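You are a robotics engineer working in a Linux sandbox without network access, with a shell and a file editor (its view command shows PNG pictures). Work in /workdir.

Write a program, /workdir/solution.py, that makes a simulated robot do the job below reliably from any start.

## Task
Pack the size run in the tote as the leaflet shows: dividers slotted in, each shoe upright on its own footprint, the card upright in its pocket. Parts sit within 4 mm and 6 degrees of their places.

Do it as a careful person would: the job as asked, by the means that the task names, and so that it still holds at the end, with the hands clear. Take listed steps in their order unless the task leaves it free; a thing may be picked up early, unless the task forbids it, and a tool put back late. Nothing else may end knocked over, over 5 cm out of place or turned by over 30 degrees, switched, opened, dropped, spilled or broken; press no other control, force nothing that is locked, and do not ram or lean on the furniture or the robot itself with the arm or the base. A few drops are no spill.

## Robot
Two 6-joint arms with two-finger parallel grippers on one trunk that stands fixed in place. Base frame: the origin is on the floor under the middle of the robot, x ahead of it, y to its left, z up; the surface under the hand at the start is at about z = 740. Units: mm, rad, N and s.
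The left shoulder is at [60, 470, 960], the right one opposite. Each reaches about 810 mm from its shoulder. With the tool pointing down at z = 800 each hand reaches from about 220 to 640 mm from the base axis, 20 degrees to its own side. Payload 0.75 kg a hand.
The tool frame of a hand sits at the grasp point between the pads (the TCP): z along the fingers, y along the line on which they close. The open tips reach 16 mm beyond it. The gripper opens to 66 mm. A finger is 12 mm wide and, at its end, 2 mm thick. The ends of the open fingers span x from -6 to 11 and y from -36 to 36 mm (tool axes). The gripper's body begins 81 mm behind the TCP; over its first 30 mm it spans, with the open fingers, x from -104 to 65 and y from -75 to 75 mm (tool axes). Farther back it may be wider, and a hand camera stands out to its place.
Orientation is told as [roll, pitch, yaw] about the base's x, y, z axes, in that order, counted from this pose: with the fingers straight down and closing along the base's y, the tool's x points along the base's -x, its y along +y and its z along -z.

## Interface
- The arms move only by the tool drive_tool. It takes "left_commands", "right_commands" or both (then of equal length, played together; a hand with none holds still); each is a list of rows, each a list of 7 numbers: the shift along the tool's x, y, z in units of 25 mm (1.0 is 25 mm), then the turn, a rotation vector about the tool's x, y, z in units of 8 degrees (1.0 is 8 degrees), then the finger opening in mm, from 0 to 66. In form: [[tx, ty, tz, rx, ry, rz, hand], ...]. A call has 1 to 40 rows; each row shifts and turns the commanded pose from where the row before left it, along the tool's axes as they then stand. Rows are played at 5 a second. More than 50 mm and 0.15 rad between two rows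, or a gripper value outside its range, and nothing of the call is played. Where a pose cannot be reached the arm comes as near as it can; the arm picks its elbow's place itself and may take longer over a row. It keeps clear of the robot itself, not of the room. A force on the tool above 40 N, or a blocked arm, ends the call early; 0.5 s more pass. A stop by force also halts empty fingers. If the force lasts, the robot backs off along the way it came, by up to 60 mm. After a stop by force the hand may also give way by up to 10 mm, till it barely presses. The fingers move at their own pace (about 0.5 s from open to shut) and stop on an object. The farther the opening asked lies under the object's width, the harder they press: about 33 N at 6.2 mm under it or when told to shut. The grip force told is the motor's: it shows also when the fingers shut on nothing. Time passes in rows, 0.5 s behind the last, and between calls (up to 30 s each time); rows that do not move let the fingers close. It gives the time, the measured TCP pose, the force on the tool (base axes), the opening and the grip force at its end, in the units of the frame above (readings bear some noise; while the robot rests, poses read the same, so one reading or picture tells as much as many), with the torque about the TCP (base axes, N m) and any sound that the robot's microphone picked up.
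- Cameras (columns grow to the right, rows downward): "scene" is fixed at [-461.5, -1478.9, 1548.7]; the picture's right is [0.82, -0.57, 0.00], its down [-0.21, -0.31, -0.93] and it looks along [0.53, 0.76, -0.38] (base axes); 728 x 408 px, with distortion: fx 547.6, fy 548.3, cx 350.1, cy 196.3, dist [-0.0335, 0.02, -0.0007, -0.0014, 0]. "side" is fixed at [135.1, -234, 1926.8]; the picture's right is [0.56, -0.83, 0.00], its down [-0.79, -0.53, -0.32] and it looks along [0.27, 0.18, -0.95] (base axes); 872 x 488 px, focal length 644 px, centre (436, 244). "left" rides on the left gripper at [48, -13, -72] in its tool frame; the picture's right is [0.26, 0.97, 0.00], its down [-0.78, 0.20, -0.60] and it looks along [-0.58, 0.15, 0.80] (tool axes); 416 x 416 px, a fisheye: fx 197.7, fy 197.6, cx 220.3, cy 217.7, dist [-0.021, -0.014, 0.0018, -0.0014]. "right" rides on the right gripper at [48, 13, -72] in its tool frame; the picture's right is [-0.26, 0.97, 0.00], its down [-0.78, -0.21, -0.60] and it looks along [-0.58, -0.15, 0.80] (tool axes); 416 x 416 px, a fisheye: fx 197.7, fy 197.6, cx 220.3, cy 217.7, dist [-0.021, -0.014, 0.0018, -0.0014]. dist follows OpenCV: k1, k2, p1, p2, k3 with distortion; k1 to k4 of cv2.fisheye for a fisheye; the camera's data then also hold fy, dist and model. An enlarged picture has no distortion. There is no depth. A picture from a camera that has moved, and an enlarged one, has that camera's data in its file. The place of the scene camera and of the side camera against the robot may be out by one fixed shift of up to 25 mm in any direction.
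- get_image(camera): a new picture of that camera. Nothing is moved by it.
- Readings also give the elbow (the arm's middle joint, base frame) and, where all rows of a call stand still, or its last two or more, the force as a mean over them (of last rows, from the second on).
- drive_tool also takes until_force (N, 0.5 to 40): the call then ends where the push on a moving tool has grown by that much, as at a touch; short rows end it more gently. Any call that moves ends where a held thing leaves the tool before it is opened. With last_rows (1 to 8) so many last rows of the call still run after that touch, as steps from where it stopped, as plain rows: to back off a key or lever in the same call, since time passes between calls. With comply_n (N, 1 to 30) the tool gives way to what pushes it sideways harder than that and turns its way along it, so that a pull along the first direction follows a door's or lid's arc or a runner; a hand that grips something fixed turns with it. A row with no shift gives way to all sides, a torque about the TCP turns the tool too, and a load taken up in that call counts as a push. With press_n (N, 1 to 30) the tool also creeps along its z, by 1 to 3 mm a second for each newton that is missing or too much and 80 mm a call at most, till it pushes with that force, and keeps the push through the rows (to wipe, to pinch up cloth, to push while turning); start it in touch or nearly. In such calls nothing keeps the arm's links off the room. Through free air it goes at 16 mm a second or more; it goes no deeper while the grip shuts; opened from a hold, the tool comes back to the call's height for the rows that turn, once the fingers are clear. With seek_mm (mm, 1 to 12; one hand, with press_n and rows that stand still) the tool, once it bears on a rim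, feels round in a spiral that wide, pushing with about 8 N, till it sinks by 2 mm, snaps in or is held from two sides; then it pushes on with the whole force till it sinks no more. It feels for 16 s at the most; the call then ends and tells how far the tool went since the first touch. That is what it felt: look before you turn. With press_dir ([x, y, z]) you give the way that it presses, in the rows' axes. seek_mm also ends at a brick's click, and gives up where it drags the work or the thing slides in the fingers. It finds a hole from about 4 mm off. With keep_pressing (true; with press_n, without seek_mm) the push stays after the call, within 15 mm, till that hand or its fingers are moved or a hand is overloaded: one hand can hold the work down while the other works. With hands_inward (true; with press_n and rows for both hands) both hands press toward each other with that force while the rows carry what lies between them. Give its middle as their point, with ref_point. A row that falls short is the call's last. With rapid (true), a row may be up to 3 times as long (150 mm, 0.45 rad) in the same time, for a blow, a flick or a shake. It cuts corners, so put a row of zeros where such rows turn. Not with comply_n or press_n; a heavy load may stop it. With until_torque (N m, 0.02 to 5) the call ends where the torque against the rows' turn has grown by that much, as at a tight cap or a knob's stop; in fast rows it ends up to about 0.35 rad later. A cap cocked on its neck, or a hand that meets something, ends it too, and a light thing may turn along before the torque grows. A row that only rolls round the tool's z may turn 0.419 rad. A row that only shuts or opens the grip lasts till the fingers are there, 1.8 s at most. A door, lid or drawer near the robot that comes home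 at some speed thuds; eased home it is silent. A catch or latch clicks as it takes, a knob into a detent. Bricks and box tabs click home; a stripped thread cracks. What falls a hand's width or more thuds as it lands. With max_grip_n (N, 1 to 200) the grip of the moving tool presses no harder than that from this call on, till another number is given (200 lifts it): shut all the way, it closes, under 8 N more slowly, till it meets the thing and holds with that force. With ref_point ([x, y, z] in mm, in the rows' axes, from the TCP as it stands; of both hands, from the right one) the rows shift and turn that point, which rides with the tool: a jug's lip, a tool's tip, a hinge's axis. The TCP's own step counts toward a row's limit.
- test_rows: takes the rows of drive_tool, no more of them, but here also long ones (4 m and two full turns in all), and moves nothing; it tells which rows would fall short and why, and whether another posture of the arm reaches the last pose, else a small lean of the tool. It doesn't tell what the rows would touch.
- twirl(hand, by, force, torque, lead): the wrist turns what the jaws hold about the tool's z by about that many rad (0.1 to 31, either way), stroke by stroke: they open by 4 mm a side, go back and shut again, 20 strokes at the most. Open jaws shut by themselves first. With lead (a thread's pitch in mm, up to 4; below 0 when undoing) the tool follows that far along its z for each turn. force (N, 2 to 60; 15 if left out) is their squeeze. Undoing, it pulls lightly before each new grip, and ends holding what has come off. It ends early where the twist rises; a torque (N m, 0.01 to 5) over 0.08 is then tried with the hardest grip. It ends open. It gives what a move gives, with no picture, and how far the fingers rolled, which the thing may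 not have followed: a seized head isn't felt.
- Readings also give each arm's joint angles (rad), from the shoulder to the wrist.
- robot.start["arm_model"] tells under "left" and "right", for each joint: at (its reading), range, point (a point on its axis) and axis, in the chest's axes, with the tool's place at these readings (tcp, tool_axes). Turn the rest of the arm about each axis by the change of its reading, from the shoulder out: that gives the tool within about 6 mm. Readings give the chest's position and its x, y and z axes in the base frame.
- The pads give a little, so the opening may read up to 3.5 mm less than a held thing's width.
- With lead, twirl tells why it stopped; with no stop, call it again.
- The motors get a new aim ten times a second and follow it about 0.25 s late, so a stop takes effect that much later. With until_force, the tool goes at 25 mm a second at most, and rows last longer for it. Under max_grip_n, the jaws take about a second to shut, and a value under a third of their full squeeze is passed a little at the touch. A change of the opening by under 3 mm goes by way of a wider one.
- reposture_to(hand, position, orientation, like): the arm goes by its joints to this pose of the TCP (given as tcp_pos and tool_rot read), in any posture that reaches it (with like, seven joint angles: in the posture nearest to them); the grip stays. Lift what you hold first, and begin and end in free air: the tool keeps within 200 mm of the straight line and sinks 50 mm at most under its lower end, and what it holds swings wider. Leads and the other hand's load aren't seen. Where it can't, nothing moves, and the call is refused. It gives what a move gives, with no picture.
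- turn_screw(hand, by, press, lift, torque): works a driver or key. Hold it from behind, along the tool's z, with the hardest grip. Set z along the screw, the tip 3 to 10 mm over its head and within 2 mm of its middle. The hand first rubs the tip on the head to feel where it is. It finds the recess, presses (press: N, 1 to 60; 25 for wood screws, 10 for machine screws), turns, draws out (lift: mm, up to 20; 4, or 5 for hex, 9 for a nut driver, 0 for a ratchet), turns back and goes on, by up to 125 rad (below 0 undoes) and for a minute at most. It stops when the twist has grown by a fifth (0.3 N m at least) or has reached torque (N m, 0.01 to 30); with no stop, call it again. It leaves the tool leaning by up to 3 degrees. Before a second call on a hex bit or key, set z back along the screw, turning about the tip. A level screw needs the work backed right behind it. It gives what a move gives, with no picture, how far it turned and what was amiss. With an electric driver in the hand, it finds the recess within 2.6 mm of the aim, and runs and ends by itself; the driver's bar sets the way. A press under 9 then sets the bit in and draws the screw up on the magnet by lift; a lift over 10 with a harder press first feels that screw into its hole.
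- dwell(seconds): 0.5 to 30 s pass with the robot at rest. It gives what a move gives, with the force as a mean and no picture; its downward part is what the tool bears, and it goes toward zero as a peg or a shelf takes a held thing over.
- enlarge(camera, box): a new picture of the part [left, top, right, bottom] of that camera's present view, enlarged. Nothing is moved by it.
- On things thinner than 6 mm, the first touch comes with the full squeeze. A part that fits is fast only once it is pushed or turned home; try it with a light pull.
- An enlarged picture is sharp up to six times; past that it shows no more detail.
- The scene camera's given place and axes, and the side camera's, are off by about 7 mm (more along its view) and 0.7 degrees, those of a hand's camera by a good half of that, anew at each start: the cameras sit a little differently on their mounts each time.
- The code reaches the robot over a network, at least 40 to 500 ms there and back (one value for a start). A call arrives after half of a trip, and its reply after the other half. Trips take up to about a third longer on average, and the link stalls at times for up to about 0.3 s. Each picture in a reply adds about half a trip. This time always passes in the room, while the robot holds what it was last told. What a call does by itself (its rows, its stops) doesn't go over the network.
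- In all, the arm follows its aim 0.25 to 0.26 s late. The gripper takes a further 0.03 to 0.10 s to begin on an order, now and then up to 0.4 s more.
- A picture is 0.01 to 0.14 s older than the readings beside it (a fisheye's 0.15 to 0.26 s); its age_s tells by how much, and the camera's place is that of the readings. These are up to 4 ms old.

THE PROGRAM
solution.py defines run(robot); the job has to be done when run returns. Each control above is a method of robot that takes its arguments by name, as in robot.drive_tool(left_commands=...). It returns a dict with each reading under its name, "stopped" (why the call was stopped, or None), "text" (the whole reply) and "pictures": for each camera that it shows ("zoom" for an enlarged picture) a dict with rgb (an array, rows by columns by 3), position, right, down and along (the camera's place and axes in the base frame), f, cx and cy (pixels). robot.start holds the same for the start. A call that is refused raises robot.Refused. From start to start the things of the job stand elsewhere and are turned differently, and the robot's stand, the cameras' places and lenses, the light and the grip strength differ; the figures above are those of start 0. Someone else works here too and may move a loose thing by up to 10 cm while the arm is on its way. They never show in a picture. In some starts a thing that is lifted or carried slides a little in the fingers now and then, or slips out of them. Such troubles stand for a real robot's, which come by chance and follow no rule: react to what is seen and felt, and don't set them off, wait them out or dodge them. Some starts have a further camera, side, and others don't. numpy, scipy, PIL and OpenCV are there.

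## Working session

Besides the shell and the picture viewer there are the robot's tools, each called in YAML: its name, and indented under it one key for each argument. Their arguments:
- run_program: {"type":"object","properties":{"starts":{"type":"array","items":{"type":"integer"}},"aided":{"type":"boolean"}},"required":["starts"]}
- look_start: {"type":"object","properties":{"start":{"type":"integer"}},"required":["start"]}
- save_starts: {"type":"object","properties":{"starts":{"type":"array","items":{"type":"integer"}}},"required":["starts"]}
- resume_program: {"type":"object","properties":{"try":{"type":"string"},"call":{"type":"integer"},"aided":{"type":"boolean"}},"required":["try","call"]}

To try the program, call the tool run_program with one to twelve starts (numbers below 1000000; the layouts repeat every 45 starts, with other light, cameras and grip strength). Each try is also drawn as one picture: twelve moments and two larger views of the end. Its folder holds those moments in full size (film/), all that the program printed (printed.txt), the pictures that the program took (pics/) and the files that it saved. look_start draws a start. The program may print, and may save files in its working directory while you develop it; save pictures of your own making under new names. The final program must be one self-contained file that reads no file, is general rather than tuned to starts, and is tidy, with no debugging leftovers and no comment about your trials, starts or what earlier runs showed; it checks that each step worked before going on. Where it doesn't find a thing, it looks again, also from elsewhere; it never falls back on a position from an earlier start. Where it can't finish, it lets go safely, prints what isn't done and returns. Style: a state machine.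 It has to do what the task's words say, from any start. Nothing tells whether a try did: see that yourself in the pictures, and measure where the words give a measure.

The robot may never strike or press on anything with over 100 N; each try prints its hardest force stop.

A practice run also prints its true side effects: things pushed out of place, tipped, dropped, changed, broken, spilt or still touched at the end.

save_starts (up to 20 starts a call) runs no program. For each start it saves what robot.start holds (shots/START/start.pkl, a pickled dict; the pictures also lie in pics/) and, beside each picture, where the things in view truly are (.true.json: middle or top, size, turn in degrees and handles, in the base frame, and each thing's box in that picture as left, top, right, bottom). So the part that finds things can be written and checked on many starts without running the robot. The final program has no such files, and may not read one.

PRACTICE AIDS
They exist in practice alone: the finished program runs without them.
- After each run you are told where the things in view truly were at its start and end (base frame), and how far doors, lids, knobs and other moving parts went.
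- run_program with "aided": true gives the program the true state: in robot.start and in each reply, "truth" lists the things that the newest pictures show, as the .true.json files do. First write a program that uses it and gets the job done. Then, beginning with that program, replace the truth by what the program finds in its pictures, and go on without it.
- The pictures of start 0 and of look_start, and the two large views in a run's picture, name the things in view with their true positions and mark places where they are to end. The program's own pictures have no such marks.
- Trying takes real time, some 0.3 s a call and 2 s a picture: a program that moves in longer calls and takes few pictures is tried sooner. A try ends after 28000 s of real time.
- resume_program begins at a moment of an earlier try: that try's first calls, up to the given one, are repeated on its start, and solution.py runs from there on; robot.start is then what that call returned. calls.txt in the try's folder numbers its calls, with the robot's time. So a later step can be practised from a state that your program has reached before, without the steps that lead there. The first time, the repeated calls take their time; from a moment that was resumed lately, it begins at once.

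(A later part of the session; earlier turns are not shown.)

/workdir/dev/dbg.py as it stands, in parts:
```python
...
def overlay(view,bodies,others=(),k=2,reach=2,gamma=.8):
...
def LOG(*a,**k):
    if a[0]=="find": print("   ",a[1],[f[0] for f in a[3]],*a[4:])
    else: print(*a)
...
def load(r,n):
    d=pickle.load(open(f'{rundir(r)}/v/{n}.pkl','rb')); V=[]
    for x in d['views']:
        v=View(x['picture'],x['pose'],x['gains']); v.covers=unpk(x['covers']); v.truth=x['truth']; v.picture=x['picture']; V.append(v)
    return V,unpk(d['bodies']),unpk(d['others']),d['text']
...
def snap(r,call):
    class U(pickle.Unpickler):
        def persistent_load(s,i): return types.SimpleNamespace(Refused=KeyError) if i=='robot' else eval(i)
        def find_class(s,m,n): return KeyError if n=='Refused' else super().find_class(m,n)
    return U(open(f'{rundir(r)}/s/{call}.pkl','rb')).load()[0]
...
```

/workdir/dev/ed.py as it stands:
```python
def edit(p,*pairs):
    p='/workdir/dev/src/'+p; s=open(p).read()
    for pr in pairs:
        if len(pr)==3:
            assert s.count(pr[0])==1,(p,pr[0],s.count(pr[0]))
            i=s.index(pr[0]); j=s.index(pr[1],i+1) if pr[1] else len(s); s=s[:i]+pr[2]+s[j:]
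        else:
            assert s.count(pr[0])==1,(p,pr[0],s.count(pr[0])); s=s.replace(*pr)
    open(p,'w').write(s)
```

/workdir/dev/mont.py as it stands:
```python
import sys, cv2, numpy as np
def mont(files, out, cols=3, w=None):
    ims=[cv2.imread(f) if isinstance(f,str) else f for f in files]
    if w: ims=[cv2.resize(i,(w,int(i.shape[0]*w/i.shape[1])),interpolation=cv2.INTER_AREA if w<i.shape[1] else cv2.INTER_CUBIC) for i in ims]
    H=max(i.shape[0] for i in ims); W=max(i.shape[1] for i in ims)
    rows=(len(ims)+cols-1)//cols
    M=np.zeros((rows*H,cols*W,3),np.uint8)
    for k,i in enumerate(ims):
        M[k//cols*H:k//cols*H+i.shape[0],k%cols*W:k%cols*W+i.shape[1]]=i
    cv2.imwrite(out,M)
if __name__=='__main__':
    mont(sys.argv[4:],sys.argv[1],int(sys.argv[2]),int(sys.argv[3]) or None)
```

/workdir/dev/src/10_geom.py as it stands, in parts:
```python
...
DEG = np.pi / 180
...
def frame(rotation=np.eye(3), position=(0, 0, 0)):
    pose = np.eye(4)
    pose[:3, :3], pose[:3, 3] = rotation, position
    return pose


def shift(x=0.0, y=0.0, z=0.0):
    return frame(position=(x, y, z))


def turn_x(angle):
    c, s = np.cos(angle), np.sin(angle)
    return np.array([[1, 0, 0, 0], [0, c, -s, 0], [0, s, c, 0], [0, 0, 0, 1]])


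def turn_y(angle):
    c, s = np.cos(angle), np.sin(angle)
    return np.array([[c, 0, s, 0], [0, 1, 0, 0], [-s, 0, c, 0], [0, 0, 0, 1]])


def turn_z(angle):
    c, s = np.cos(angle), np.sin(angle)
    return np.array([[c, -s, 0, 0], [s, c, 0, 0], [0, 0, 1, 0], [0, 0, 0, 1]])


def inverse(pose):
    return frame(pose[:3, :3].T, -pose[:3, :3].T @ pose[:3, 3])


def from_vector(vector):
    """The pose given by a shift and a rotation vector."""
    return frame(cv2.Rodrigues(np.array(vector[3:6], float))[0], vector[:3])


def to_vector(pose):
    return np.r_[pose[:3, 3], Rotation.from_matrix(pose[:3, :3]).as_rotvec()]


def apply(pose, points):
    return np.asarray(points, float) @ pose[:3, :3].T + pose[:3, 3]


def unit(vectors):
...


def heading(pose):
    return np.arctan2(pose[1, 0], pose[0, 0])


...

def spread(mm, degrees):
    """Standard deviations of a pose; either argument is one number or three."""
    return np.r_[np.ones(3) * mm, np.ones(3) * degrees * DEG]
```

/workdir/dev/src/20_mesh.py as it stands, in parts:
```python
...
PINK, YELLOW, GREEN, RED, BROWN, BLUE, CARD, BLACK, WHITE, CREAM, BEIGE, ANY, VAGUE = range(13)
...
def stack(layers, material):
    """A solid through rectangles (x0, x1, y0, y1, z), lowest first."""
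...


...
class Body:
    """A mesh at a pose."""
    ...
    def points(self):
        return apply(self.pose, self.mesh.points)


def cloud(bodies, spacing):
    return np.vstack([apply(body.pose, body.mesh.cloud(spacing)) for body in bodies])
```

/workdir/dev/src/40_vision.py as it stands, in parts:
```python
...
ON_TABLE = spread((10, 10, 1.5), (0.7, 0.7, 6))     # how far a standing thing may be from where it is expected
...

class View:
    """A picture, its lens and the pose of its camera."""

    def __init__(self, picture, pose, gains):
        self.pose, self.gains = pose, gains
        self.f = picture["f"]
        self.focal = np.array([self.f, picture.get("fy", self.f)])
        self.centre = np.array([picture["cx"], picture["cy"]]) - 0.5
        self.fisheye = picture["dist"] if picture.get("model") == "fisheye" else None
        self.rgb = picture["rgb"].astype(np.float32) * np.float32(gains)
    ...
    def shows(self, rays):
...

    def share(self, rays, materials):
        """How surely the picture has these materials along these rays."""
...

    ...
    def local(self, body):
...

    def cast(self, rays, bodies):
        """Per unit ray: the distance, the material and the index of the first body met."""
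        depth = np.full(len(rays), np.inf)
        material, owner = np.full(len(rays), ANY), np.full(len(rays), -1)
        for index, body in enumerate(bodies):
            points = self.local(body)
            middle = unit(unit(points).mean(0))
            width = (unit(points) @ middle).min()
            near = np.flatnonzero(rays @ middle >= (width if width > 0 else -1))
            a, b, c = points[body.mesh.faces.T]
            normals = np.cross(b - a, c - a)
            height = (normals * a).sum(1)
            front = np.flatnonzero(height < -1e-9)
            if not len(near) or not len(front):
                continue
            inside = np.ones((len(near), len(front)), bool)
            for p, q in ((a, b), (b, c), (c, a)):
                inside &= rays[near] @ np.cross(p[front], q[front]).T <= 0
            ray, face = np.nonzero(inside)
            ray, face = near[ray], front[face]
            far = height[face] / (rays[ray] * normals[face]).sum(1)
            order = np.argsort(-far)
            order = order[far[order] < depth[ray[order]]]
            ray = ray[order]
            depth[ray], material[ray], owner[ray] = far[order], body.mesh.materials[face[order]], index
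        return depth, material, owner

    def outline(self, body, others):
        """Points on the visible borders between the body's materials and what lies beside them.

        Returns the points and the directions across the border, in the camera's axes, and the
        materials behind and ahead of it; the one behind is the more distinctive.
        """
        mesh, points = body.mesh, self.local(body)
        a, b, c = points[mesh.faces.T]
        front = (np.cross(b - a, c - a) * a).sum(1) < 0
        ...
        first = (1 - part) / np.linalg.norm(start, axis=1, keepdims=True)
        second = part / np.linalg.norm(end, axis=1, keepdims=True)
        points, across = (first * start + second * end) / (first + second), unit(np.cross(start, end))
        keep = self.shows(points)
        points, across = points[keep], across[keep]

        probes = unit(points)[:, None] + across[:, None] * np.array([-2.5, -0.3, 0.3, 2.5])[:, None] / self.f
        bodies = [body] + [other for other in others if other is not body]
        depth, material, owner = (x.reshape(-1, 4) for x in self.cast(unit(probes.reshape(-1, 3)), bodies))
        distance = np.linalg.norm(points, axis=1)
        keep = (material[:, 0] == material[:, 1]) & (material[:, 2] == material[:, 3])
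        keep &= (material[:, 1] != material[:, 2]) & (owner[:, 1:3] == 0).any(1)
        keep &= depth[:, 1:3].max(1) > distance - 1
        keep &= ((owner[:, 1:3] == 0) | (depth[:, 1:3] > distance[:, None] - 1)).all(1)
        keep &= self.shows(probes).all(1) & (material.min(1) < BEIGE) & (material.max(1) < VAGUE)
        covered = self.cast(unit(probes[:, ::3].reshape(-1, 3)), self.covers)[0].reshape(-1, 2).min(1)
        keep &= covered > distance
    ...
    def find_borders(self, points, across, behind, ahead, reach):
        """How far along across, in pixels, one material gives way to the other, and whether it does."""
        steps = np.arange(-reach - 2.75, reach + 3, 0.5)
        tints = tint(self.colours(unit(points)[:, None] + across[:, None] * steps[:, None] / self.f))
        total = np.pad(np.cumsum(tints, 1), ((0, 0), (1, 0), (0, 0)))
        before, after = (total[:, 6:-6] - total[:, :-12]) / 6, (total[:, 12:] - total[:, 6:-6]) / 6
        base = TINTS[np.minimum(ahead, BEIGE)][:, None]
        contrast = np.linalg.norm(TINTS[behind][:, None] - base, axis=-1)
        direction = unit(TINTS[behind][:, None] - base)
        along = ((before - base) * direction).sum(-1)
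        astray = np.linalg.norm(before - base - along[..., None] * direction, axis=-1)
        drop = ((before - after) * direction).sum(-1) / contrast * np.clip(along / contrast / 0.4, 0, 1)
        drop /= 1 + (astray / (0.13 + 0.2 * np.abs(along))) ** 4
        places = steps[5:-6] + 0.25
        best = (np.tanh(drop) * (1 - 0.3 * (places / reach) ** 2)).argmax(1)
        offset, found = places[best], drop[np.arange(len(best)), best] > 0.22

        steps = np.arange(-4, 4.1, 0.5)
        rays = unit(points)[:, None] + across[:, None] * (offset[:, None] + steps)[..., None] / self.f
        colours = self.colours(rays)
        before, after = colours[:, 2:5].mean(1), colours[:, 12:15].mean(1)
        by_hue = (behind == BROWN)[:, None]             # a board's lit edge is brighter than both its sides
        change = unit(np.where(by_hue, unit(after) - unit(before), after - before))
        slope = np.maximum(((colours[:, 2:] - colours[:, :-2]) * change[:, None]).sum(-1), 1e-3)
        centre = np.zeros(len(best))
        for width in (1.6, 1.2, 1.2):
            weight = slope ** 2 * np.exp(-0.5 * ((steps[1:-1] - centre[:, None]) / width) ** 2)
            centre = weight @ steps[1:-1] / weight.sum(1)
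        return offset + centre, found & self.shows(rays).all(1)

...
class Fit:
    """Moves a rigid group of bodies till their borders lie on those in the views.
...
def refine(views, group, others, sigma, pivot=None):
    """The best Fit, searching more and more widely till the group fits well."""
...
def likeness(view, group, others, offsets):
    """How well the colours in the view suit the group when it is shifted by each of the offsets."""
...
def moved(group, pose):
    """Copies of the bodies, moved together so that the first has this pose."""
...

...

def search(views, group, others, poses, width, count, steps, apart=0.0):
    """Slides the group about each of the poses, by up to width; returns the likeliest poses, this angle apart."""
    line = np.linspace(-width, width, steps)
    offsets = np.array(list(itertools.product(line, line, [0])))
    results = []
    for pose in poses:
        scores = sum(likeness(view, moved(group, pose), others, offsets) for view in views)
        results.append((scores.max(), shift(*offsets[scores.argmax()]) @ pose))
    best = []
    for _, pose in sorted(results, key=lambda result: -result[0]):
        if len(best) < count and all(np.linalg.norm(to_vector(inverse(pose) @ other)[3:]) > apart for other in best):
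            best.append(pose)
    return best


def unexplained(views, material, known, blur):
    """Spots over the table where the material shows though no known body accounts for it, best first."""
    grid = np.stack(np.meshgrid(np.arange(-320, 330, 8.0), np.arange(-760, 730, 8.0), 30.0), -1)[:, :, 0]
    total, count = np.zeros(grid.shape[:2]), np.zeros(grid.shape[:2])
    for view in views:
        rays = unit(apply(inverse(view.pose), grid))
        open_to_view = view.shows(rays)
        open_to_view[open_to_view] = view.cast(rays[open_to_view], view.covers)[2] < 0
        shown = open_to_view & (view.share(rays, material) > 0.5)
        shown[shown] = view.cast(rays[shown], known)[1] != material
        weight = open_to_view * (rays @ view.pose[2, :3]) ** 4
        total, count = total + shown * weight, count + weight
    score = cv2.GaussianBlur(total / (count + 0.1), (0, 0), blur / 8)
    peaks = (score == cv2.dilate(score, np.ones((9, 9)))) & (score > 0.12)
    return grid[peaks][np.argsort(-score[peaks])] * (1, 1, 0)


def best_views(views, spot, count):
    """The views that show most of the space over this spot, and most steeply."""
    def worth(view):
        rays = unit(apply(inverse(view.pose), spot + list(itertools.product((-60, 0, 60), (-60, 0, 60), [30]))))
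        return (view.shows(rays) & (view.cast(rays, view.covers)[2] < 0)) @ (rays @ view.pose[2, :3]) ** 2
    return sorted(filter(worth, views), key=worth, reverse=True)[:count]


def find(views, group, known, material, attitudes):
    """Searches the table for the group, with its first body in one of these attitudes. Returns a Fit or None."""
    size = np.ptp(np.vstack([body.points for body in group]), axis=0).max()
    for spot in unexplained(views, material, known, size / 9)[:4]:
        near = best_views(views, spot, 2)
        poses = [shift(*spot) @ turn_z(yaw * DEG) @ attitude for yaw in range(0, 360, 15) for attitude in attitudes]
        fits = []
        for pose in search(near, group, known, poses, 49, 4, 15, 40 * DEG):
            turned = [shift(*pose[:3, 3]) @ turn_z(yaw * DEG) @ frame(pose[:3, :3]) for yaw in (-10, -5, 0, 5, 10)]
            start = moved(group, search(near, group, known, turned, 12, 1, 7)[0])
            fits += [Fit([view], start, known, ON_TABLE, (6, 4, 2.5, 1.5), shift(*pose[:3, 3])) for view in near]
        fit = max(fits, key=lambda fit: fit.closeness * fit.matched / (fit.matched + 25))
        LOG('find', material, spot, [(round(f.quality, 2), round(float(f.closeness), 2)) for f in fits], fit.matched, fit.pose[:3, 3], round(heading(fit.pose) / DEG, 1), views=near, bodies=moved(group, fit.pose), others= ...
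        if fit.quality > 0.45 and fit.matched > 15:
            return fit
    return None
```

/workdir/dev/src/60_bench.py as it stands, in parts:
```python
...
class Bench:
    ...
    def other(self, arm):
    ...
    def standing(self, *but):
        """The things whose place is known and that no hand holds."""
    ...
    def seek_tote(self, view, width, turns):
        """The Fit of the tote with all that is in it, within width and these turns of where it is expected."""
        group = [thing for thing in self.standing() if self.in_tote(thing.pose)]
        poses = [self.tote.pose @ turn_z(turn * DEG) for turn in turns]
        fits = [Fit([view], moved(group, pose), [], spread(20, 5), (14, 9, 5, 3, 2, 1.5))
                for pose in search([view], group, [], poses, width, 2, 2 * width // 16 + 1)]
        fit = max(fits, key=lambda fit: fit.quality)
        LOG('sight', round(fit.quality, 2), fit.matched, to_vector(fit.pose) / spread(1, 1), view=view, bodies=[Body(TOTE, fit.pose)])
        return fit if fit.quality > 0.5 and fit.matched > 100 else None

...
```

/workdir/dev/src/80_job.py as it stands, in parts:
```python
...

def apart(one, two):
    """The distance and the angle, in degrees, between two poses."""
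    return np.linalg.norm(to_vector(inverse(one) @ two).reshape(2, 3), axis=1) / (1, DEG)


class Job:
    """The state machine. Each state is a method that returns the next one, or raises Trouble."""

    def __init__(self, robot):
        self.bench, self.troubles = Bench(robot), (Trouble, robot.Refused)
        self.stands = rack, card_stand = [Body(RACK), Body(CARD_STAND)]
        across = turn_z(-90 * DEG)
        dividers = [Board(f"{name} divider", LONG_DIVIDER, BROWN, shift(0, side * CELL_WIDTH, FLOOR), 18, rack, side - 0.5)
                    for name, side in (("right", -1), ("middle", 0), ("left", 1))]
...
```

```bash
cd /workdir/runs && grep -n "== insert" 022_start3/log.txt | head; awk '/== insert/{c++} c==2' 022_start3/log.txt | head -34 | cut -c1-230; grep -h "  check.*\(divider\|card\)" 022_start{0,3,13}/log.txt | cut -c1-220
```

```text
88:140 288s == insert right divider 
147:201 370s == insert middle divider 
179:237 412s == insert middle divider 
229:289 480s == insert left divider 
262:326 523s == insert left divider 
333:401 612s == insert left divider 
382:453 688s == insert cross divider 
201 370s == insert middle divider 
203 374s     lower 0 stray 1.5 lag 0.2 [ 0.8 -0.3  2.7] 2.0 
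206 376s     tote 0.88 774 [ 2.28  0.65  0.    0.   -0.    0.08] 
206 376s     anchor 0.94 412 [-0.18  0.12 -1.42 -0.1   0.16 -0.03] 
206 376s     anchor 0.79 355 [ 1.    0.11 -0.86  0.1   0.02  0.09] 
206 376s   load middle divider 0.94 219 [ 1.31  0.62 -1.37  0.06 -0.04  0.35] [0.2  0.08 0.18 0.11 0.12 0.08] est [ -2.2   1.9 111.8] 0.1 1.9 true [ -2.5   2.  111. ] 0.0 2 [v49]
207 379s     lower 4 stray 0.5 lag 0.0 [ 0.8 -0.5  1.4] 2.0 
208 380s     lower 0 stray 1.3 lag -0.3 [ 0.7 -0.7  2.7] 2.0 
210 382s   level [-1.  -1.   3.5] est [ 2.   0.9 96.5] -0.1 0.9 true [ 2.5  1.  98. ] 0.0 1 
211 383s     lower 5 stray 1.4 lag 0.8 [-0.5 -0.5  3.1] 2.0 
212 384s     lower 3 stray 1.3 lag 0.6 [-1.7 -0.2  4. ] 2.0 
213 385s     lower 0 stray 2.1 lag 1.2 [-0.9 -0.6  3.7] 2.0 
214 386s     lower 44 stray 2.2 lag -0.7 [-1.6 -1.3  3.9] 2.2 
215 387s     lower 35 stray 2.0 lag 3.8 [-5.2  1.6  9.2] 2.0 
217 389s     settle 1.0 42.1 [  9.2 -10.   -3.3] 
218 390s     settle 0.7 44.5 [ 2.2 -3.5 -3.9] 
219 391s     lower 36 stray 1.1 lag 2.8 [-0.1 -0.4  3.6] 2.0 
220 392s     lower 29 stray 1.8 lag 3.6 [-0.6 -0.8  3.4] 2.0 
221 393s     lower 24 stray 3.3 lag 5.2 [-0.9 -1.  10.7] 1.9 
223 395s     settle 1.1 36.5 [ 2.  -0.9 -5. ] 
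224 396s     settle 1.2 35.6 [  9.5 -10.   -2.8] 
225 397s     settle 1.3 35.3 [ 7.5 -9.3 -2.3] 
226 398s     settle 1.0 36.0 [ 3.7 -3.7 -2.9] 
227 399s     lower 27 stray 0.6 lag 2.4 [-0.1  0.8  5.5] 1.8 
228 400s     lower 20 stray 1.6 lag 10.2 [-5.8  3.  15. ] 2.3 
229 402s TROUBLE the left hand meets something on its way down 
229 402s == recover middle divider 
230 404s == carry middle divider 
237 412s     tote 0.91 753 [-0.37 -0.58  0.   -0.   -0.    0.14] 
237 412s     anchor 0.97 407 [-0.3   0.01 -0.41 -0.15  0.13  0.  ] 
237 412s     anchor 0.82 332 [ 0.25 -0.15 -0.28  0.12 -0.08 -0.05] 
237 412s   load middle divider 0.81 118 [  0.47  -0.02   0.06   0.09 -11.35  -0.06] [0.16 0.08 0.39 0.1  0.23 0.07] est [  1.8   0.9 122.5] -0.2 11.2 true [  0.5   1.  123. ] 0.0 11 [v50]
180 312s   check right divider 0.98 155 [ 0.48  0.4   0.4   0.05  0.07 -0.2 ] [0.87 0.11 0.29 0.12 0.18 0.07] est [ -0.5 -81.4  34.4] 179.8 0.1 true [ -0.5 -81.   34. ] 180.0 0 [v46]
233 370s   check middle divider 1.0 70 [ 0.63  0.27 -1.91 -0.   -0.48  0.05] [0.63 0.25 0.35 0.24 0.18 0.07] est [ 0.2  1.6 32.1] 0.1 0.5 true [ 0.5  0.  34. ] 0.0 0 [v52]
282 422s   check left divider 0.97 249 [ 0.09 -0.59  0.05  0.26  0.03  0.05] [0.41 0.1  0.27 0.12 0.18 0.04] est [ 0.1 80.1 34.1] -0.1 0.3 true [ 0.5 81.  34. ] 0.0 0 [v58]
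336 485s   check cross divider 0.72 173 [ 0.57  0.04  0.52  0.15 -0.12  0.07] [0.37 0.19 0.2  0.19 0.11 0.04] est [-0.2 -0.7 34.5] -90.0 0.2 true [ 0.5  0.  34. ] 0.0 0 [v64]
180 336s   check right divider 0.94 133 [-0.03 -0.53 -0.3   0.07 -0.12  0.15] [0.83 0.11 0.34 0.12 0.2  0.07] est [ -2.  -81.   33.7] 0.1 0.1 true [ -0.5 -81.   34. ] 0.0 0 [v45]
266 446s   check middle divider 0.9 173 [ 0.22 -0.61  0.48  0.42 -0.27  0.05] [0.59 0.09 0.6  0.12 0.34 0.05] est [ 0.5  0.3 34.5] 0.1 0.5 true [ 0.5  0.  34. ] 0.0 0 [v53]
379 582s   check left divider 0.93 87 [-0.08 -0.33 -3.62  0.16 -0.76  0.27] [0.67 0.28 0.69 0.27 0.34 0.06] est [ 0.8 80.7 30.4] 0.1 0.8 true [-0.5 82.  34. ] 0.0 0 [v61]
431 647s   check left divider 0.93 185 [-0.49 -0.8   0.34  0.18  0.03 -0.  ] [0.71 0.1  0.34 0.12 0.22 0.05] est [ 0.8 80.2 34.3] -0.2 0.2 true [-0.5 80.  34. ] 0.0 0 [v67]
487 727s   check cross divider 0.73 159 [ 0.26  0.49  0.26 -0.17 -0.11  0.  ] [0.69 0.16 0.21 0.16 0.12 0.04] est [ 1.6 -0.1 34.3] -90.2 0.2 true [ 0.5  0.  34. ] 0.0 0 [v73]
184 337s   check right divider 0.98 221 [ 0.18  0.31  0.35  0.03  0.16 -0.14] [0.35 0.11 0.16 0.13 0.11 0.07] est [  0.3 -80.7  34.4] -0.1 0.2 true [ -0.5 -80.   34. ] 0.0 0 [v46]
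251 434s   check middle divider 0.96 204 [-0.1  -0.14 -0.01 -0.18 -0.17 -0.1 ] [0.34 0.11 0.2  0.12 0.13 0.08] est [ 0.2  0.  34. ] 179.9 0.2 true [-0.5  1.  34. ] -180.0 0 [v53]
309 502s   check left divider 0.96 225 [-0.14 -0.43  0.61 -0.05  0.26 -0.  ] [0.56 0.1  0.3  0.12 0.2  0.04] est [-0.  80.6 34.6] -0.0 0.3 true [-1.5 81.  34. ] 0.0 0 [v59]
361 571s   check cross divider 0.66 153 [ 0.35 -0.61  0.87 -0.18 -0.3  -0.03] [0.42 0.2  0.22 0.19 0.14 0.04] est [-0.5 -0.2 34.9] -90.0 0.3 true [-0.5  0.  34. ] 180.0 0 [v65]
969 1447s   check card 0.91 59 [ 0.66  0.38  0.2  -0.01  0.21 -0.19] [0.26 0.3  0.13 0.28 0.29 0.15] est [-176.8   -1.1   60.2] -90.2 0.2 true [-176.5    0.    60. ] 90.0 0 [v143]
983 1472s   check right divider 0.79 96 [ 0.38 -1.96 -8.39  0.24  0.04  0.12] [0.76 0.31 0.31 0.28 0.2  0.07] est [  0.7 -83.1  26. ] -0.0 0.3 true [  0.5 -81.   34. ] 0.0 0 [v144]
983 1472s   check middle divider 0.64 87 [ 0.93 -1.8  -1.57  0.05 -0.67  0.17] [0.65 0.3  0.39 0.27 0.26 0.09] est [-0.3  1.6 32.4] -179.9 0.9 true [ 0.5  1.  34. ] 180.0 0 [v145]
983 1472s   check left divider 0.73 82 [-0.08  3.54 -3.33 -0.27  0.66  0.54] [0.5  0.31 0.3  0.28 0.19 0.07] est [ 0.4 84.  31.3] 0.5 1.0 true [ 0.5 81.  34. ] 0.0 0 [v146]
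983 1472s   check cross divider 0.51 122 [-0.33 -0.06  1.13  0.64  0.27 -0.17] [0.55 0.19 0.23 0.2  0.17 0.06] est [-0.8 -0.3 36. ] -90.2 0.5 true [-0.5  0.  34. ] -90.0 0 [v147]
983 1472s   check card 0.63 31 [-0.5   0.29  0.98 -0.13 -0.82 -0.22] [0.46 0.3  0.33 0.28 0.59 0.22] est [-176.4   -0.1   61.2] -90.4 0.6 true [-176.5    0.    60. ] 90.0 0 [v156]
```

```bash
cd /workdir/dev && cp -r src v2 && python3 - <<'E'
from ed import edit
edit('40_vision.py',
("astray = np.linalg.norm(before - base - along[..., None] * direction, axis=-1)",
 "astray = np.linalg.norm((before - base - along[..., None] * direction) * (1, 1, 0.4), axis=-1)"),
("        places = steps[5:-6] + 0.25\n",
 """        pale = np.isin(ahead, (WHITE, CREAM))[:, None] & (np.linalg.norm(after - base, axis=-1) < 0.2)
        drop = np.maximum(drop, 2 * pale * (after - before)[..., 2])    # deep shade beside white has no hue
        places = steps[5:-6] + 0.25
"""),
("def search(", "    results = []", '''def search(views, group, others, poses, width, count, steps, apart=0.0, in_height=False):
    """Slides the group about each of the poses, by up to width; returns the likeliest poses, this angle apart."""
    line = np.linspace(-width, width, steps)
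    offsets = np.array(list(itertools.product(line, line, line if in_height else [0])))
'''),
("def unexplained(", "def best_views", '''def unexplained(views, material, known, blur, heights):
    """Spots at these heights where the material shows though no known body accounts for it, best first."""
    grid = np.stack(np.meshgrid(np.arange(-320, 330, 8.0), np.arange(-760, 730, 8.0), heights), -1)
    total, count = np.zeros(grid.shape[:3]), np.zeros(grid.shape[:3])
    for view in views:
        rays = unit(apply(inverse(view.pose), grid))
        open_to_view = view.shows(rays)
        open_to_view[open_to_view] = view.cast(rays[open_to_view], view.covers)[2] < 0
        shown = open_to_view & (view.share(rays, material) > 0.5)
        shown[shown] = view.cast(rays[shown], known)[1] != material
        weight = open_to_view * (rays @ view.pose[2, :3]) ** 4
        total, count = total + shown * weight, count + weight
    score = cv2.GaussianBlur(total / (count + 0.1), (0, 0), blur / 8).reshape(total.shape)
    peaks = (score == cv2.dilate(score.max(2), np.ones((9, 9)))[..., None]) & (score > 0.12)
    return grid[peaks][np.argsort(-score[peaks])]


'''),
("for spot in unexplained(views, material, known, size / 9)[:4]:", "for spot in unexplained(views, material, known, size / 9, [30])[:4] * (1, 1, 0):"),
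("""            return fit
    return None
""", '''            return fit
    return None


def find_fallen(views, mesh, known, spot):
    """Searches round the spot for a body in any attitude; the views are from different sides. Returns the best Fit."""
    middle = shift(z=0.4 * mesh.points[:, 2].max())
    group = [Body(mesh.moved(inverse(middle)), np.eye(4))]
    poses = [shift(*spot) @ turn_z(yaw * DEG) @ turn_y(pitch * DEG) @ turn_x(roll * DEG)
             for yaw in range(0, 360, 24) for pitch in (-54, -27, 0, 27, 54) for roll in range(0, 360, 36)]
    fits = []
    for pose in search(views, group, known, poses, 26, 8, 5, 50 * DEG, True):
        for step in (14, 7):
            turned = [pose @ from_vector(np.r_[0, 0, 0, turn] * step * DEG) for turn in itertools.product((-1, 0, 1), repeat=3)]
            pose = search(views, group, known, turned, 0.8 * step, 1, 5, in_height=True)[0]
        fits.append(Fit(views, [Body(mesh, pose @ inverse(middle))], known, spread(8, 8), (6, 4, 2.5, 1.5), pose))
    fit = max(fits, key=lambda fit: fit.closeness * fit.matched / (fit.matched + 100))
    LOG('fallen', spot, [(round(f.quality, 2), round(float(f.closeness), 2)) for f in fits], fit.matched, fit.pose[:3, 3], Rotation.from_matrix(fit.pose[:3, :3]).as_euler('ZYX', True), views=views, bodies=[Body(mesh, fit.pose)], others=known)
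    return refine(views, [Body(mesh, fit.pose)], known, spread(4, 4))
'''))
E
python3 t25.py 'refit|check|load' '022_start*3' 2>&1 | cut -c1-150; grep -n -A12 "held thing left" ../runs/022_start3/log.txt | grep -v lower | cut -c1-160 | tail -24;  grep -n -A12 "^595.*held thing left" ../runs/022_start7/log.txt | cut -c1-160; ls ../runs/022_start3/s ../runs/022_start7/s | tr '\n' ' '
```

```text
False BLACK CREAM 861 [0.99 0.98] -0.04 [ 0.1  -0.33  0.64  0.05 -0.19  1.  ] 
False BLACK WHITE 1143 [0.87 0.85] -0.26 [ 0.1   0.07  0.67  0.08 -0.    0.99] 
False BLUE CREAM 319 [1.   0.97] -0.12 [ 0.01 -0.11  0.71  0.05 -0.17  1.  ] 
False BLUE WHITE 3066 [0.95 0.88] -0.09 [-0.03  0.08  0.72  0.02  0.    1.  ] 
False BROWN ANY 4536 [0.93 0.85] -0.02 [ 0.25 -0.31  0.93  0.09 -0.12  0.92] 
False BROWN BLUE 5426 [0.94 0.89] 0.03 [ 0.25 -0.28  0.92 -0.02  0.1   0.83] 
False BROWN CARD 182 [0.95 0.91] 0.01 [ 0.28 -0.21  0.85  0.08  0.05  1.05] 
False BROWN WHITE 3145 [0.91 0.86] -0.13 [ 0.25 -0.29  0.83  0.04 -0.01  0.99] 
False CARD ANY 187 [0.91 0.81] -0.03 [ 0.09  0.04  1.02  0.09 -0.08  0.74] 
False CREAM ANY 760 [0.89 0.88] 0.07 [ 0.05 -0.2   1.01  0.09 -0.16  0.9 ] 
False GREEN ANY 1888 [0.98 0.81] 0.04 [-0.51 -0.26  0.95  0.02 -0.13  0.95] 
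False GREEN BLUE 1264 [0.96 0.88] 0.07 [-0.5  -0.23  0.9  -0.24  0.02  0.69] 
False GREEN BROWN 1087 [0.99 0.92] 0.03 [-0.53 -0.26  0.93  0.11 -0.33  0.8 ] 
False GREEN WHITE 4879 [0.96 0.84] -0.02 [-0.47 -0.23  0.87 -0.11 -0.05  0.99] 
False PINK ANY 812 [0.99 0.94] 0.05 [ 0.39  0.15  1.    0.13 -0.08  0.93] 
False PINK BLUE 1175 [0.94 0.87] 0.07 [0.41 0.16 0.96 0.14 0.13 0.7 ] 
False PINK BROWN 976 [0.89 0.8 ] 0.05 [ 0.43  0.16  0.97  0.32 -0.25  0.83] 
False PINK WHITE 3804 [0.97 0.86] 0.09 [0.46 0.18 0.91 0.15 0.07 0.99] 
False RED ANY 1459 [0.95 0.83] -0.03 [ 0.83 -0.08  0.98  0.12 -0.11  0.97] 
False RED BLACK 349 [0.87 0.82] 0.15 [ 0.89 -0.02  0.99  0.22  0.22  0.75] 
False RED BLUE 556 [0.94 0.8 ] 0.02 [ 0.8  -0.02  0.9   0.15  0.12  0.72] 
False RED BROWN 621 [0.69 0.61] -0.04 [ 0.83 -0.09  0.93  0.28 -0.3   0.93] [ 0.17 -0.02  0.93  0.26 -0.23  0.93]
False RED WHITE 1693 [0.92 0.81] -0.11 [ 0.78 -0.04  0.94  0.1  -0.    1.01] 
False WHITE ANY 4875 [0.91 0.85] 0.0 [ 0.03 -0.01  1.01  0.08 -0.11  0.93] 
False YELLOW ANY 1459 [0.95 0.84] -0.01 [ 0.15 -0.74  1.02  0.09 -0.17  0.97] 
False YELLOW BLACK 501 [0.86 0.78] -0.01 [ 0.17 -0.86  1.    0.08 -0.14  0.8 ] 
False YELLOW BLUE 839 [0.92 0.87] 0.04 [ 0.15 -0.69  0.95  0.03 -0.11  0.72] 
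False YELLOW BROWN 918 [0.56 0.48] -0.16 [ 0.17 -0.63  0.92  0.27 -0.34  0.84] [ 0.12 -0.22  0.87  0.25 -0.31  0.84]
False YELLOW CREAM 1585 [0.9  0.75] 0.04 [ 0.16 -0.73  0.96  0.06 -0.22  0.99] 
False YELLOW WHITE 871 [0.97 0.89] -0.07 [ 0.15 -0.68  0.98  0.03 -0.01  0.99] 
True BROWN ANY 266 [0.45 0.36] -0.55 [ 0.2  -0.22  0.83  0.1  -0.14  0.77] [ 0.2  -0.2   0.94  0.13 -0.17  0.74]
617-687 1059s   review stand 0.97 88 [-1.57  0.28  0.37  0.06 -0.53  0.18] 
618-687 1059s   review right red shoe 0.93 75 [-1.2   0.79 -0.15  0.08  0.82 -0.17] 
619-687 1059s find 1 [ 16. 448.   0.] [(0.88, 0.74), (0.89, 0.74), (0.19, 0.15), (0.24, 0.16), (0.08, 0.06), (0.28, 0.2), (0.09, 0.07), (0.2, 0.13)] 106 [ 23.46
620-687 1059s == tell_feet left yellow shoe 
621-687 1059s == plan left yellow shoe 
622-687 1059s   ahead right red shoe 14.0 14.1 
623-687 1059s   cost 2.7 
624-687 1059s plan 0 left yellow shoe [left at [-18.   0.  42.] pitch 10 roll 0 flip 0 -> [-87. -40.   4.] 0 ] 
625-687 1059s == pick left yellow shoe 
--
916:979 1549s    ! stopped in row 20 (right hand): the held thing left the tool; the commanded pose is now the measured one 
917:979 1549s TROUBLE the right arm was stopped: stopped in row 20 (right hand): the held thing left the tool; the commanded pose is now the measured one 
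918-979 1549s == recover left red shoe 
919-980 1551s == survey left red shoe 
920-986 1560s survey [v134]
921-986 1560s find 3 [ 144. -120.    0.] [(0.21, 0.17), (0.14, 0.09), (0.17, 0.16), (0.12, 0.1), (0.15, 0.09), (0.14, 0.1), (0.0, 0.0), (0.3, 0.2)] 23 [ 100.6  
922-986 1560s find 3 [  40. -144.    0.] [(0.29, 0.22), (0.27, 0.16), (0.24, 0.2), (0.1, 0.07), (0.06, 0.06), (0.12, 0.1), (0.11, 0.08), (0.25, 0.19)] 28 [  83.
923-1010 1595s survey [v137]
924-1010 1595s   review stand 0.97 105 [-1.68 -0.5  -0.64 -0.01 -0.04  0.08] 
925-1010 1595s find 3 [ 144. -112.    0.] [(0.27, 0.2), (0.21, 0.14), (0.18, 0.16), (0.24, 0.17), (0.24, 0.14), (0.1, 0.09), (0.19, 0.09), (0.19, 0.12)] 26 [ 11
926-1047 1665s survey [v139]
927-1047 1665s   review stand 0.97 114 [-1.17 -0.75  1.11 -0.15  0.03  0.07] 
928-1047 1665s   review stand 0.98 57 [ 0.03  0.5  -0.45 -0.01  1.24 -0.46] 
929-1047 1665s   review right red shoe 0.96 83 [-1.41  0.88 -1.21  0.42  1.1   0.09] 
516:595 854s    ! stopped in row 11 (right hand): the held thing left the tool; the commanded pose is now the measured one 
517:595 854s TROUBLE the right arm was stopped: stopped in row 11 (right hand): the held thing left the tool; the commanded pose is now the measured one 
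518-595 854s == recover left yellow shoe 
519-596 856s == survey left yellow shoe 
520-602 865s survey [v86]
521-602 865s   review left pink shoe 0.82 61 [-0.79 -3.38 -0.68 -0.51  0.24  0.17] 
522-602 865s   review right pink shoe 0.83 87 [ 1.16 -0.73 -0.59  0.4  -0.02  1.5 ] 
523-602 865s   review left green shoe 0.89 70 [-0.47 -1.26 -0.   -0.56  0.13  0.41] 
524-602 865s   review right green shoe 0.89 82 [ 0.83 -1.92  0.05 -0.6  -0.45  0.17] 
525-602 865s   review right red shoe 0.75 85 [ 2.12  6.35 -0.69 -0.57 -0.47  2.46] 
526-602 865s find 1 [48. 56.  0.] [(0.14, 0.09), (0.06, 0.04), (0.23, 0.2), (0.2, 0.18), (0.15, 0.13), (0.07, 0.07), (0.22, 0.16), (0.49, 0.38)] 24 [73.51 54.28
527-602 865s == tell_feet left yellow shoe 
528-602 865s == plan left yellow shoe 
529-602 865s   ahead left yellow shoe inf inf 
../runs/022_start3/s: 119.pkl 180.pkl 266.pkl 379.pkl 431.pkl 487.pkl 528.pkl 574.pkl 621.pkl 664.pkl 687.pkl 728.pkl 741.pkl 780.pkl 821.pkl 868.pkl 916.pkl 958.pkl  ../runs/022_start7/s: 118.pkl 179.pkl 240.pkl 298.pkl 359.pkl 404.pkl 454.pkl 477.pkl 521.pkl 572.pkl 602.pkl 645.pkl 690.pkl 735.pkl 
```

```bash
cd /workdir/dev && cat > t31.py <<'E'
from dbg import *
ims=[]
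for r,n,c,name in (('022_start3',134,958,'left red shoe'),('022_start7',86,572,'left yellow shoe')):
    V=load(r,n)[0]; job=snap(r,c); shoe=[p for p in job.parts if p.name==name][0]; known=job.bench.standing(shoe)
    spots=unexplained(V,shoe.material,known,14,[30,65,100]); print(spots)
    t=time.time(); fit=find_fallen(V,shoe.mesh,known,spots[0]); print(fit.quality,fit.matched,time.time()-t)
    ims+=[overlay(v,[Body(shoe.mesh,fit.pose)],known,k=4)[200:1100,400:1300] for v in V]
grid(ims,2,600)
E
python3 t31.py
```

```text
[[ 144. -120.   30.]
 [  24. -136.   65.]]
fallen [ 144. -120.   30.] [(0.52, 0.36), (0.29, 0.19), (0.41, 0.27), (0.39, 0.28), (0.21, 0.14), (0.37, 0.28), (0.28, 0.16), (0.42, 0.29)] 44 [ 137.61 -108.78   -3.64] [128.03 -58.31 -43.47]
0.6212121212121212 41 20.95524835586548
[[  40.   40.   65.]
 [-112.   64.   30.]]
fallen [40. 40. 65.] [(0.44, 0.31), (0.83, 0.61), (0.36, 0.25), (0.25, 0.19), (0.3, 0.23), (0.3, 0.23), (0.21, 0.14), (0.36, 0.28)] 137 [-6.04 28.72 61.41] [ 8.33 -2.55  1.09]
0.8655913978494624 161 38.586519956588745
```

View /workdir/tmp/a.png

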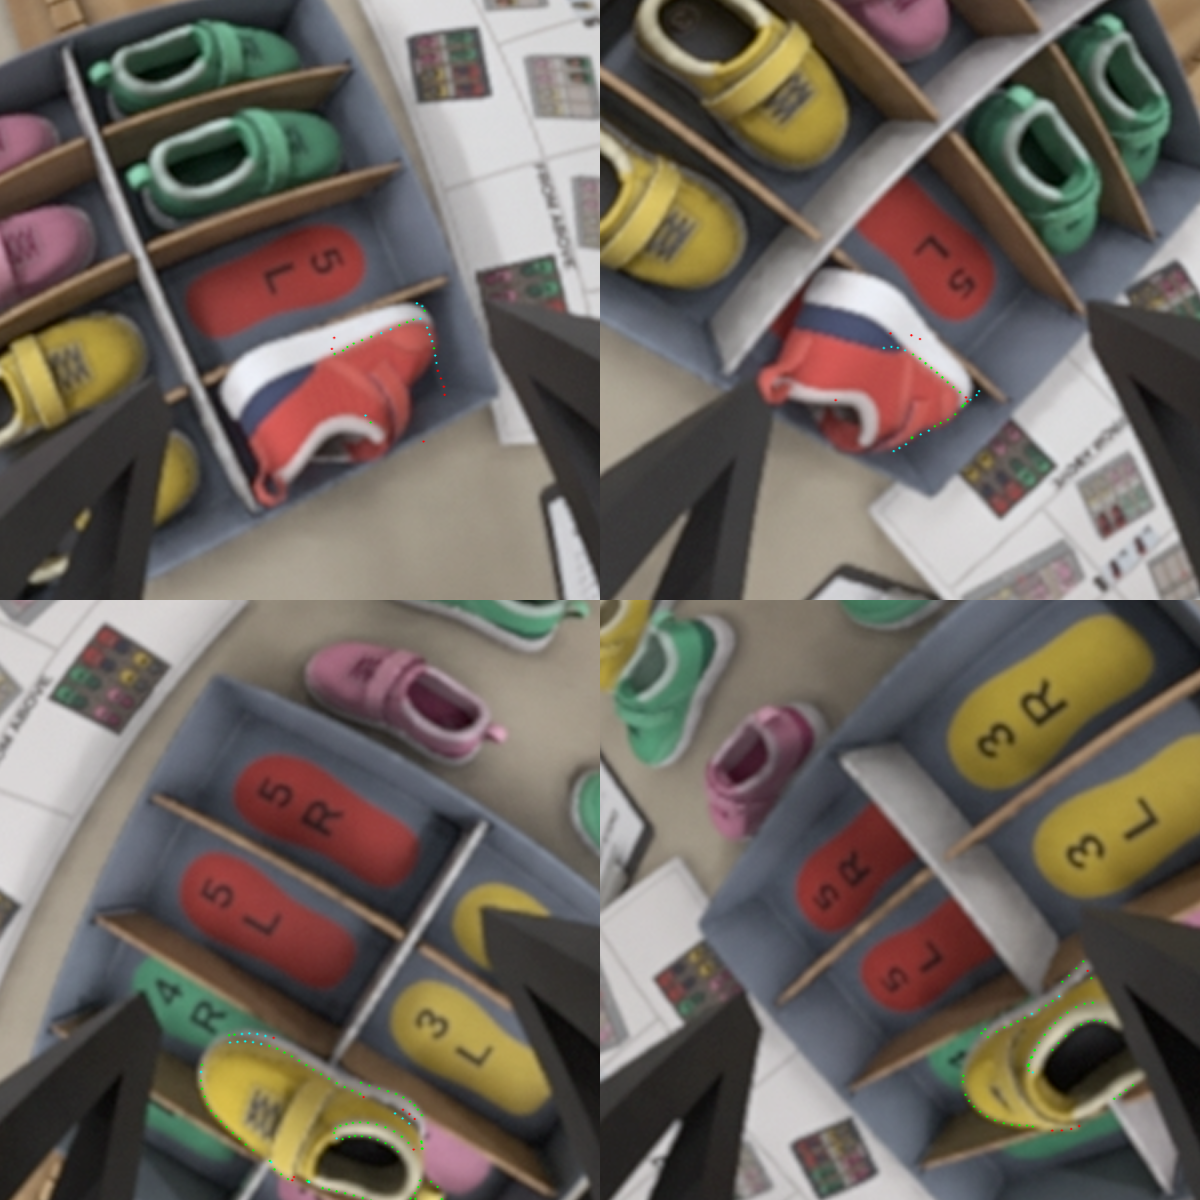

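```bash
cd /workdir/dev && python3 - <<'E'
from ed import edit
edit('40_vision.py',
("def search(", "def unexplained", '''def distinct(results, count, angle):
    """Of (score, pose) pairs, the best poses that are turned by at least this angle against each other."""
    best = []
    for _, pose in sorted(results, key=lambda result: -result[0]):
        if len(best) < count and all(apart(pose, other)[1] > angle for other in best):
            best.append(pose)
    return best


def search(views, group, others, poses, width, steps):
    """Slides the group about each of the poses, by up to width; yields the best score and pose for each."""
    offsets = lattice(np.linspace(-width, width, steps), [0])
    for pose in poses:
        scores = sum(likeness(view, moved(group, pose), others, offsets) for view in views)
        yield scores.max(), shift(*offsets[scores.argmax()]) @ pose


'''),
("def find(views", None, '''def find(views, group, known, material):
    """Searches the table for the group, which stands upright. Returns a Fit or None."""
    size = np.ptp(np.vstack([body.points for body in group]), axis=0).max()
    for spot in unexplained(views, material, known, size / 9, [30])[:4]:
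        near = best_views(views, spot, 2)
        poses = [shift(*spot[:2]) @ turn_z(yaw * DEG) for yaw in range(0, 360, 15)]
        fits = []
        for pose in distinct(search(near, group, known, poses, 49, 15), 4, 40):
            turned = [pose @ turn_z(yaw * DEG) for yaw in (-10, -5, 0, 5, 10)]
            start = moved(group, distinct(search(near, group, known, turned, 12, 7), 1, 0)[0])
            fits += [Fit([view], start, known, ON_TABLE, (6, 4, 2.5, 1.5), shift(*pose[:3, 3])) for view in near]
        fit = max(fits, key=lambda fit: fit.closeness * fit.matched / (fit.matched + 25))
        LOG('find', material, spot, [(round(f.quality, 2), round(float(f.closeness), 2)) for f in fits], fit.matched, fit.pose[:3, 3], round(heading(fit.pose) / DEG, 1), views=near, bodies=moved(group, fit.pose), others=known)
        if fit.quality > 0.45 and fit.matched > 15:
            return fit
    return None


class Novelty:
    """A small picture round a spot: how much better each material suits the view than what is known to be there."""

    HALF, PITCH = 48, 3.5

    def __init__(self, view, spot, known):
        towards = apply(inverse(view.pose), spot)
        along = unit(towards)
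        right = unit(np.cross((0, 1, 0), along))
        axes = np.c_[right, np.cross(along, right), along]
        self.pose, self.f = view.pose @ frame(axes), np.linalg.norm(towards) / self.PITCH
        rays = unit(lattice(range(-self.HALF, self.HALF + 1), [self.f]))
        depth, material, _ = cast(self.pose, rays, known + view.covers)
        shares = view.share(rays @ axes.T, slice(None))
        gains = shares - np.maximum(shares[np.arange(len(rays)), np.minimum(material, BEIGE)], 0.3)[:, None]
        gains = np.pad(gains * view.shows(rays @ axes.T)[:, None], ((0, 0), (0, 2)))
        size = (2 * self.HALF + 1,) * 2
        self.gains = cv2.GaussianBlur(np.float32(gains).reshape(*size, -1), (0, 0), 0.8)
        self.depth, self.rays = (depth * rays[:, 2]).reshape(size), rays.reshape(*size, 3)

    def scores(self, body, offsets, stride):
        """The gain over the body's visible surface, with the body shifted by each of the offsets."""
        rays = self.rays[::stride, ::stride].reshape(-1, 3)
        depth, material, owner = cast(self.pose, rays, [body])
        points, offsets = np.float32(rays[owner == 0] * depth[owner == 0, None]), np.float32(offsets @ self.pose[:3, :3])
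        x, y, z = points.T[:, None] + offsets.T[..., None]
        i, j = (np.clip(across / z * np.float32(self.f) + (self.HALF + 0.5), 0, 2 * self.HALF).astype(int) for across in (x, y))
        return (self.gains[i, j, material[owner == 0]] * (z < self.depth[i, j]) * (points[:, 2] / z) ** 2).sum(1)


def find_fallen(views, mesh, known, spot):
    """Searches round the spot for a body in any attitude, in views from different sides. Returns the best Fit."""
    spot, middle = np.r_[spot[:2], 65], shift(z=-0.4 * mesh.points[:, 2].max())
    novelties = [Novelty(view, spot, known) for view in views]

    def slid(poses, offsets, stride):
        for pose in poses:
            scores = sum(novelty.scores(Body(mesh, pose @ middle), offsets, stride) for novelty in novelties)
            yield scores.max(), shift(*offsets[scores.argmax()]) @ pose

    poses = [shift(*spot) @ turn_z(yaw * DEG) @ turn_y(pitch * DEG) @ turn_x(roll * DEG)
             for yaw in range(0, 360, 24) for pitch in (-54, -27, 0, 27, 54) for roll in range(0, 360, 36)]
    results = []
    for pose in distinct(slid(poses, lattice(range(-60, 61, 12), range(-45, 46, 15)), 3), 10, 45):
        for step in (14, 9, 5):
            turned = [pose @ from_vector(np.r_[0, 0, 0, turn] * DEG) for turn in lattice((-step, 0, step))]
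            score, pose = max(slid(turned, lattice(np.linspace(-step, step, 5)), 2), key=lambda result: result[0])
        results.append((score, pose))
    fits = [Fit(views, [Body(mesh, pose @ middle)], known, spread(8, 8), (5, 3, 2, 1.5), pose) for pose in distinct(results, 4, 15)]
    fit = max(fits, key=lambda fit: fit.closeness * fit.matched / (fit.matched + 100))
    LOG('fallen', spot, sorted(int(r[0]) for r in results)[::-1], [(round(f.quality, 2), round(float(f.closeness), 2)) for f in fits], fit.matched, fit.pose[:3, 3], Rotation.from_matrix(fit.pose[:3, :3]).as_euler('ZYX', True), views=views, bodies=[Body(mesh, fit.pose)], others=known)
    return refine(views, [Body(mesh, fit.pose)], known, spread(4, 4))
'''))
import re
p='/workdir/dev/src/40_vision.py'; s=open(p).read()
i=s.index('    def cast(self'); j=s.index('    def outline(')
body=s[i:j]; s=s[:i]+s[j:]
body='\n'.join(l[4:] for l in body.split('\n')).replace('def cast(self, rays','def cast(camera, rays').replace('self.local(body)','apply(inverse(camera) @ body.pose, body.mesh.points)').replace('Per unit ray:',"Per unit ray, given in the camera's axes:")
s=s.replace('class View:',body+'\nclass View:')
s=s.replace('self.cast(','cast(self.pose, ').replace('view.cast(','cast(view.pose, ')
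s=s.replace("spot + list(itertools.product((-60, 0, 60), (-60, 0, 60), [30]))","spot + lattice((-60, 0, 60), [0])").replace("of the space over this spot","of the space round this spot")
open(p,'w').write(s)
edit('10_geom.py',('def spread(','''def apart(one, two):
    """The distance and the angle, in degrees, between two poses."""
    return np.linalg.norm(to_vector(inverse(one) @ two).reshape(2, 3), axis=1) / (1, DEG)


def lattice(line, heights=None):
    """All points with x and y from the line, and z from the heights or else from the line too."""
    return np.array(list(itertools.product(line, line, line if heights is None else heights)), float)


def spread('''))
edit('80_job.py',('def apart(','class Job',''))
edit('60_bench.py',("search([view], group, [], poses, width, 2, 2 * width // 16 + 1)","distinct(search([view], group, [], poses, width, width // 8 + 1), 2, 0)"))
edit('20_mesh.py',('''        return apply(self.pose, self.mesh.points)
''','''        return apply(self.pose, self.mesh.points)

    @property
    def middle(self):
        return self.points.mean(0)
'''))
E
python3 t31.py
```

```text
[[ 144. -120.   30.]
 [  24. -136.   65.]]
fallen [ 144. -120.   65.] [248, 235, 226, 225, 222, 220, 214, 205, 179, 167] [(0.13, 0.08), (0.06, 0.05), (0.06, 0.05), (0.08, 0.06)] 19 [174.65 -68.02 148.8 ] [ -70.72  -64.1  -119.98]
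0.09090909090909091 11 9.599462747573853
[[  40.   40.   65.]
 [-112.   64.   30.]]
fallen [40. 40. 65.] [105, 104, 98, 73, 73, 65, 63, 63, 60, 58] [(0.87, 0.69), (0.86, 0.68), (0.43, 0.31), (0.24, 0.16)] 163 [-6.57 26.08 63.42] [10.77 -0.7  -1.89]
0.8677248677248677 164 8.668234586715698
```

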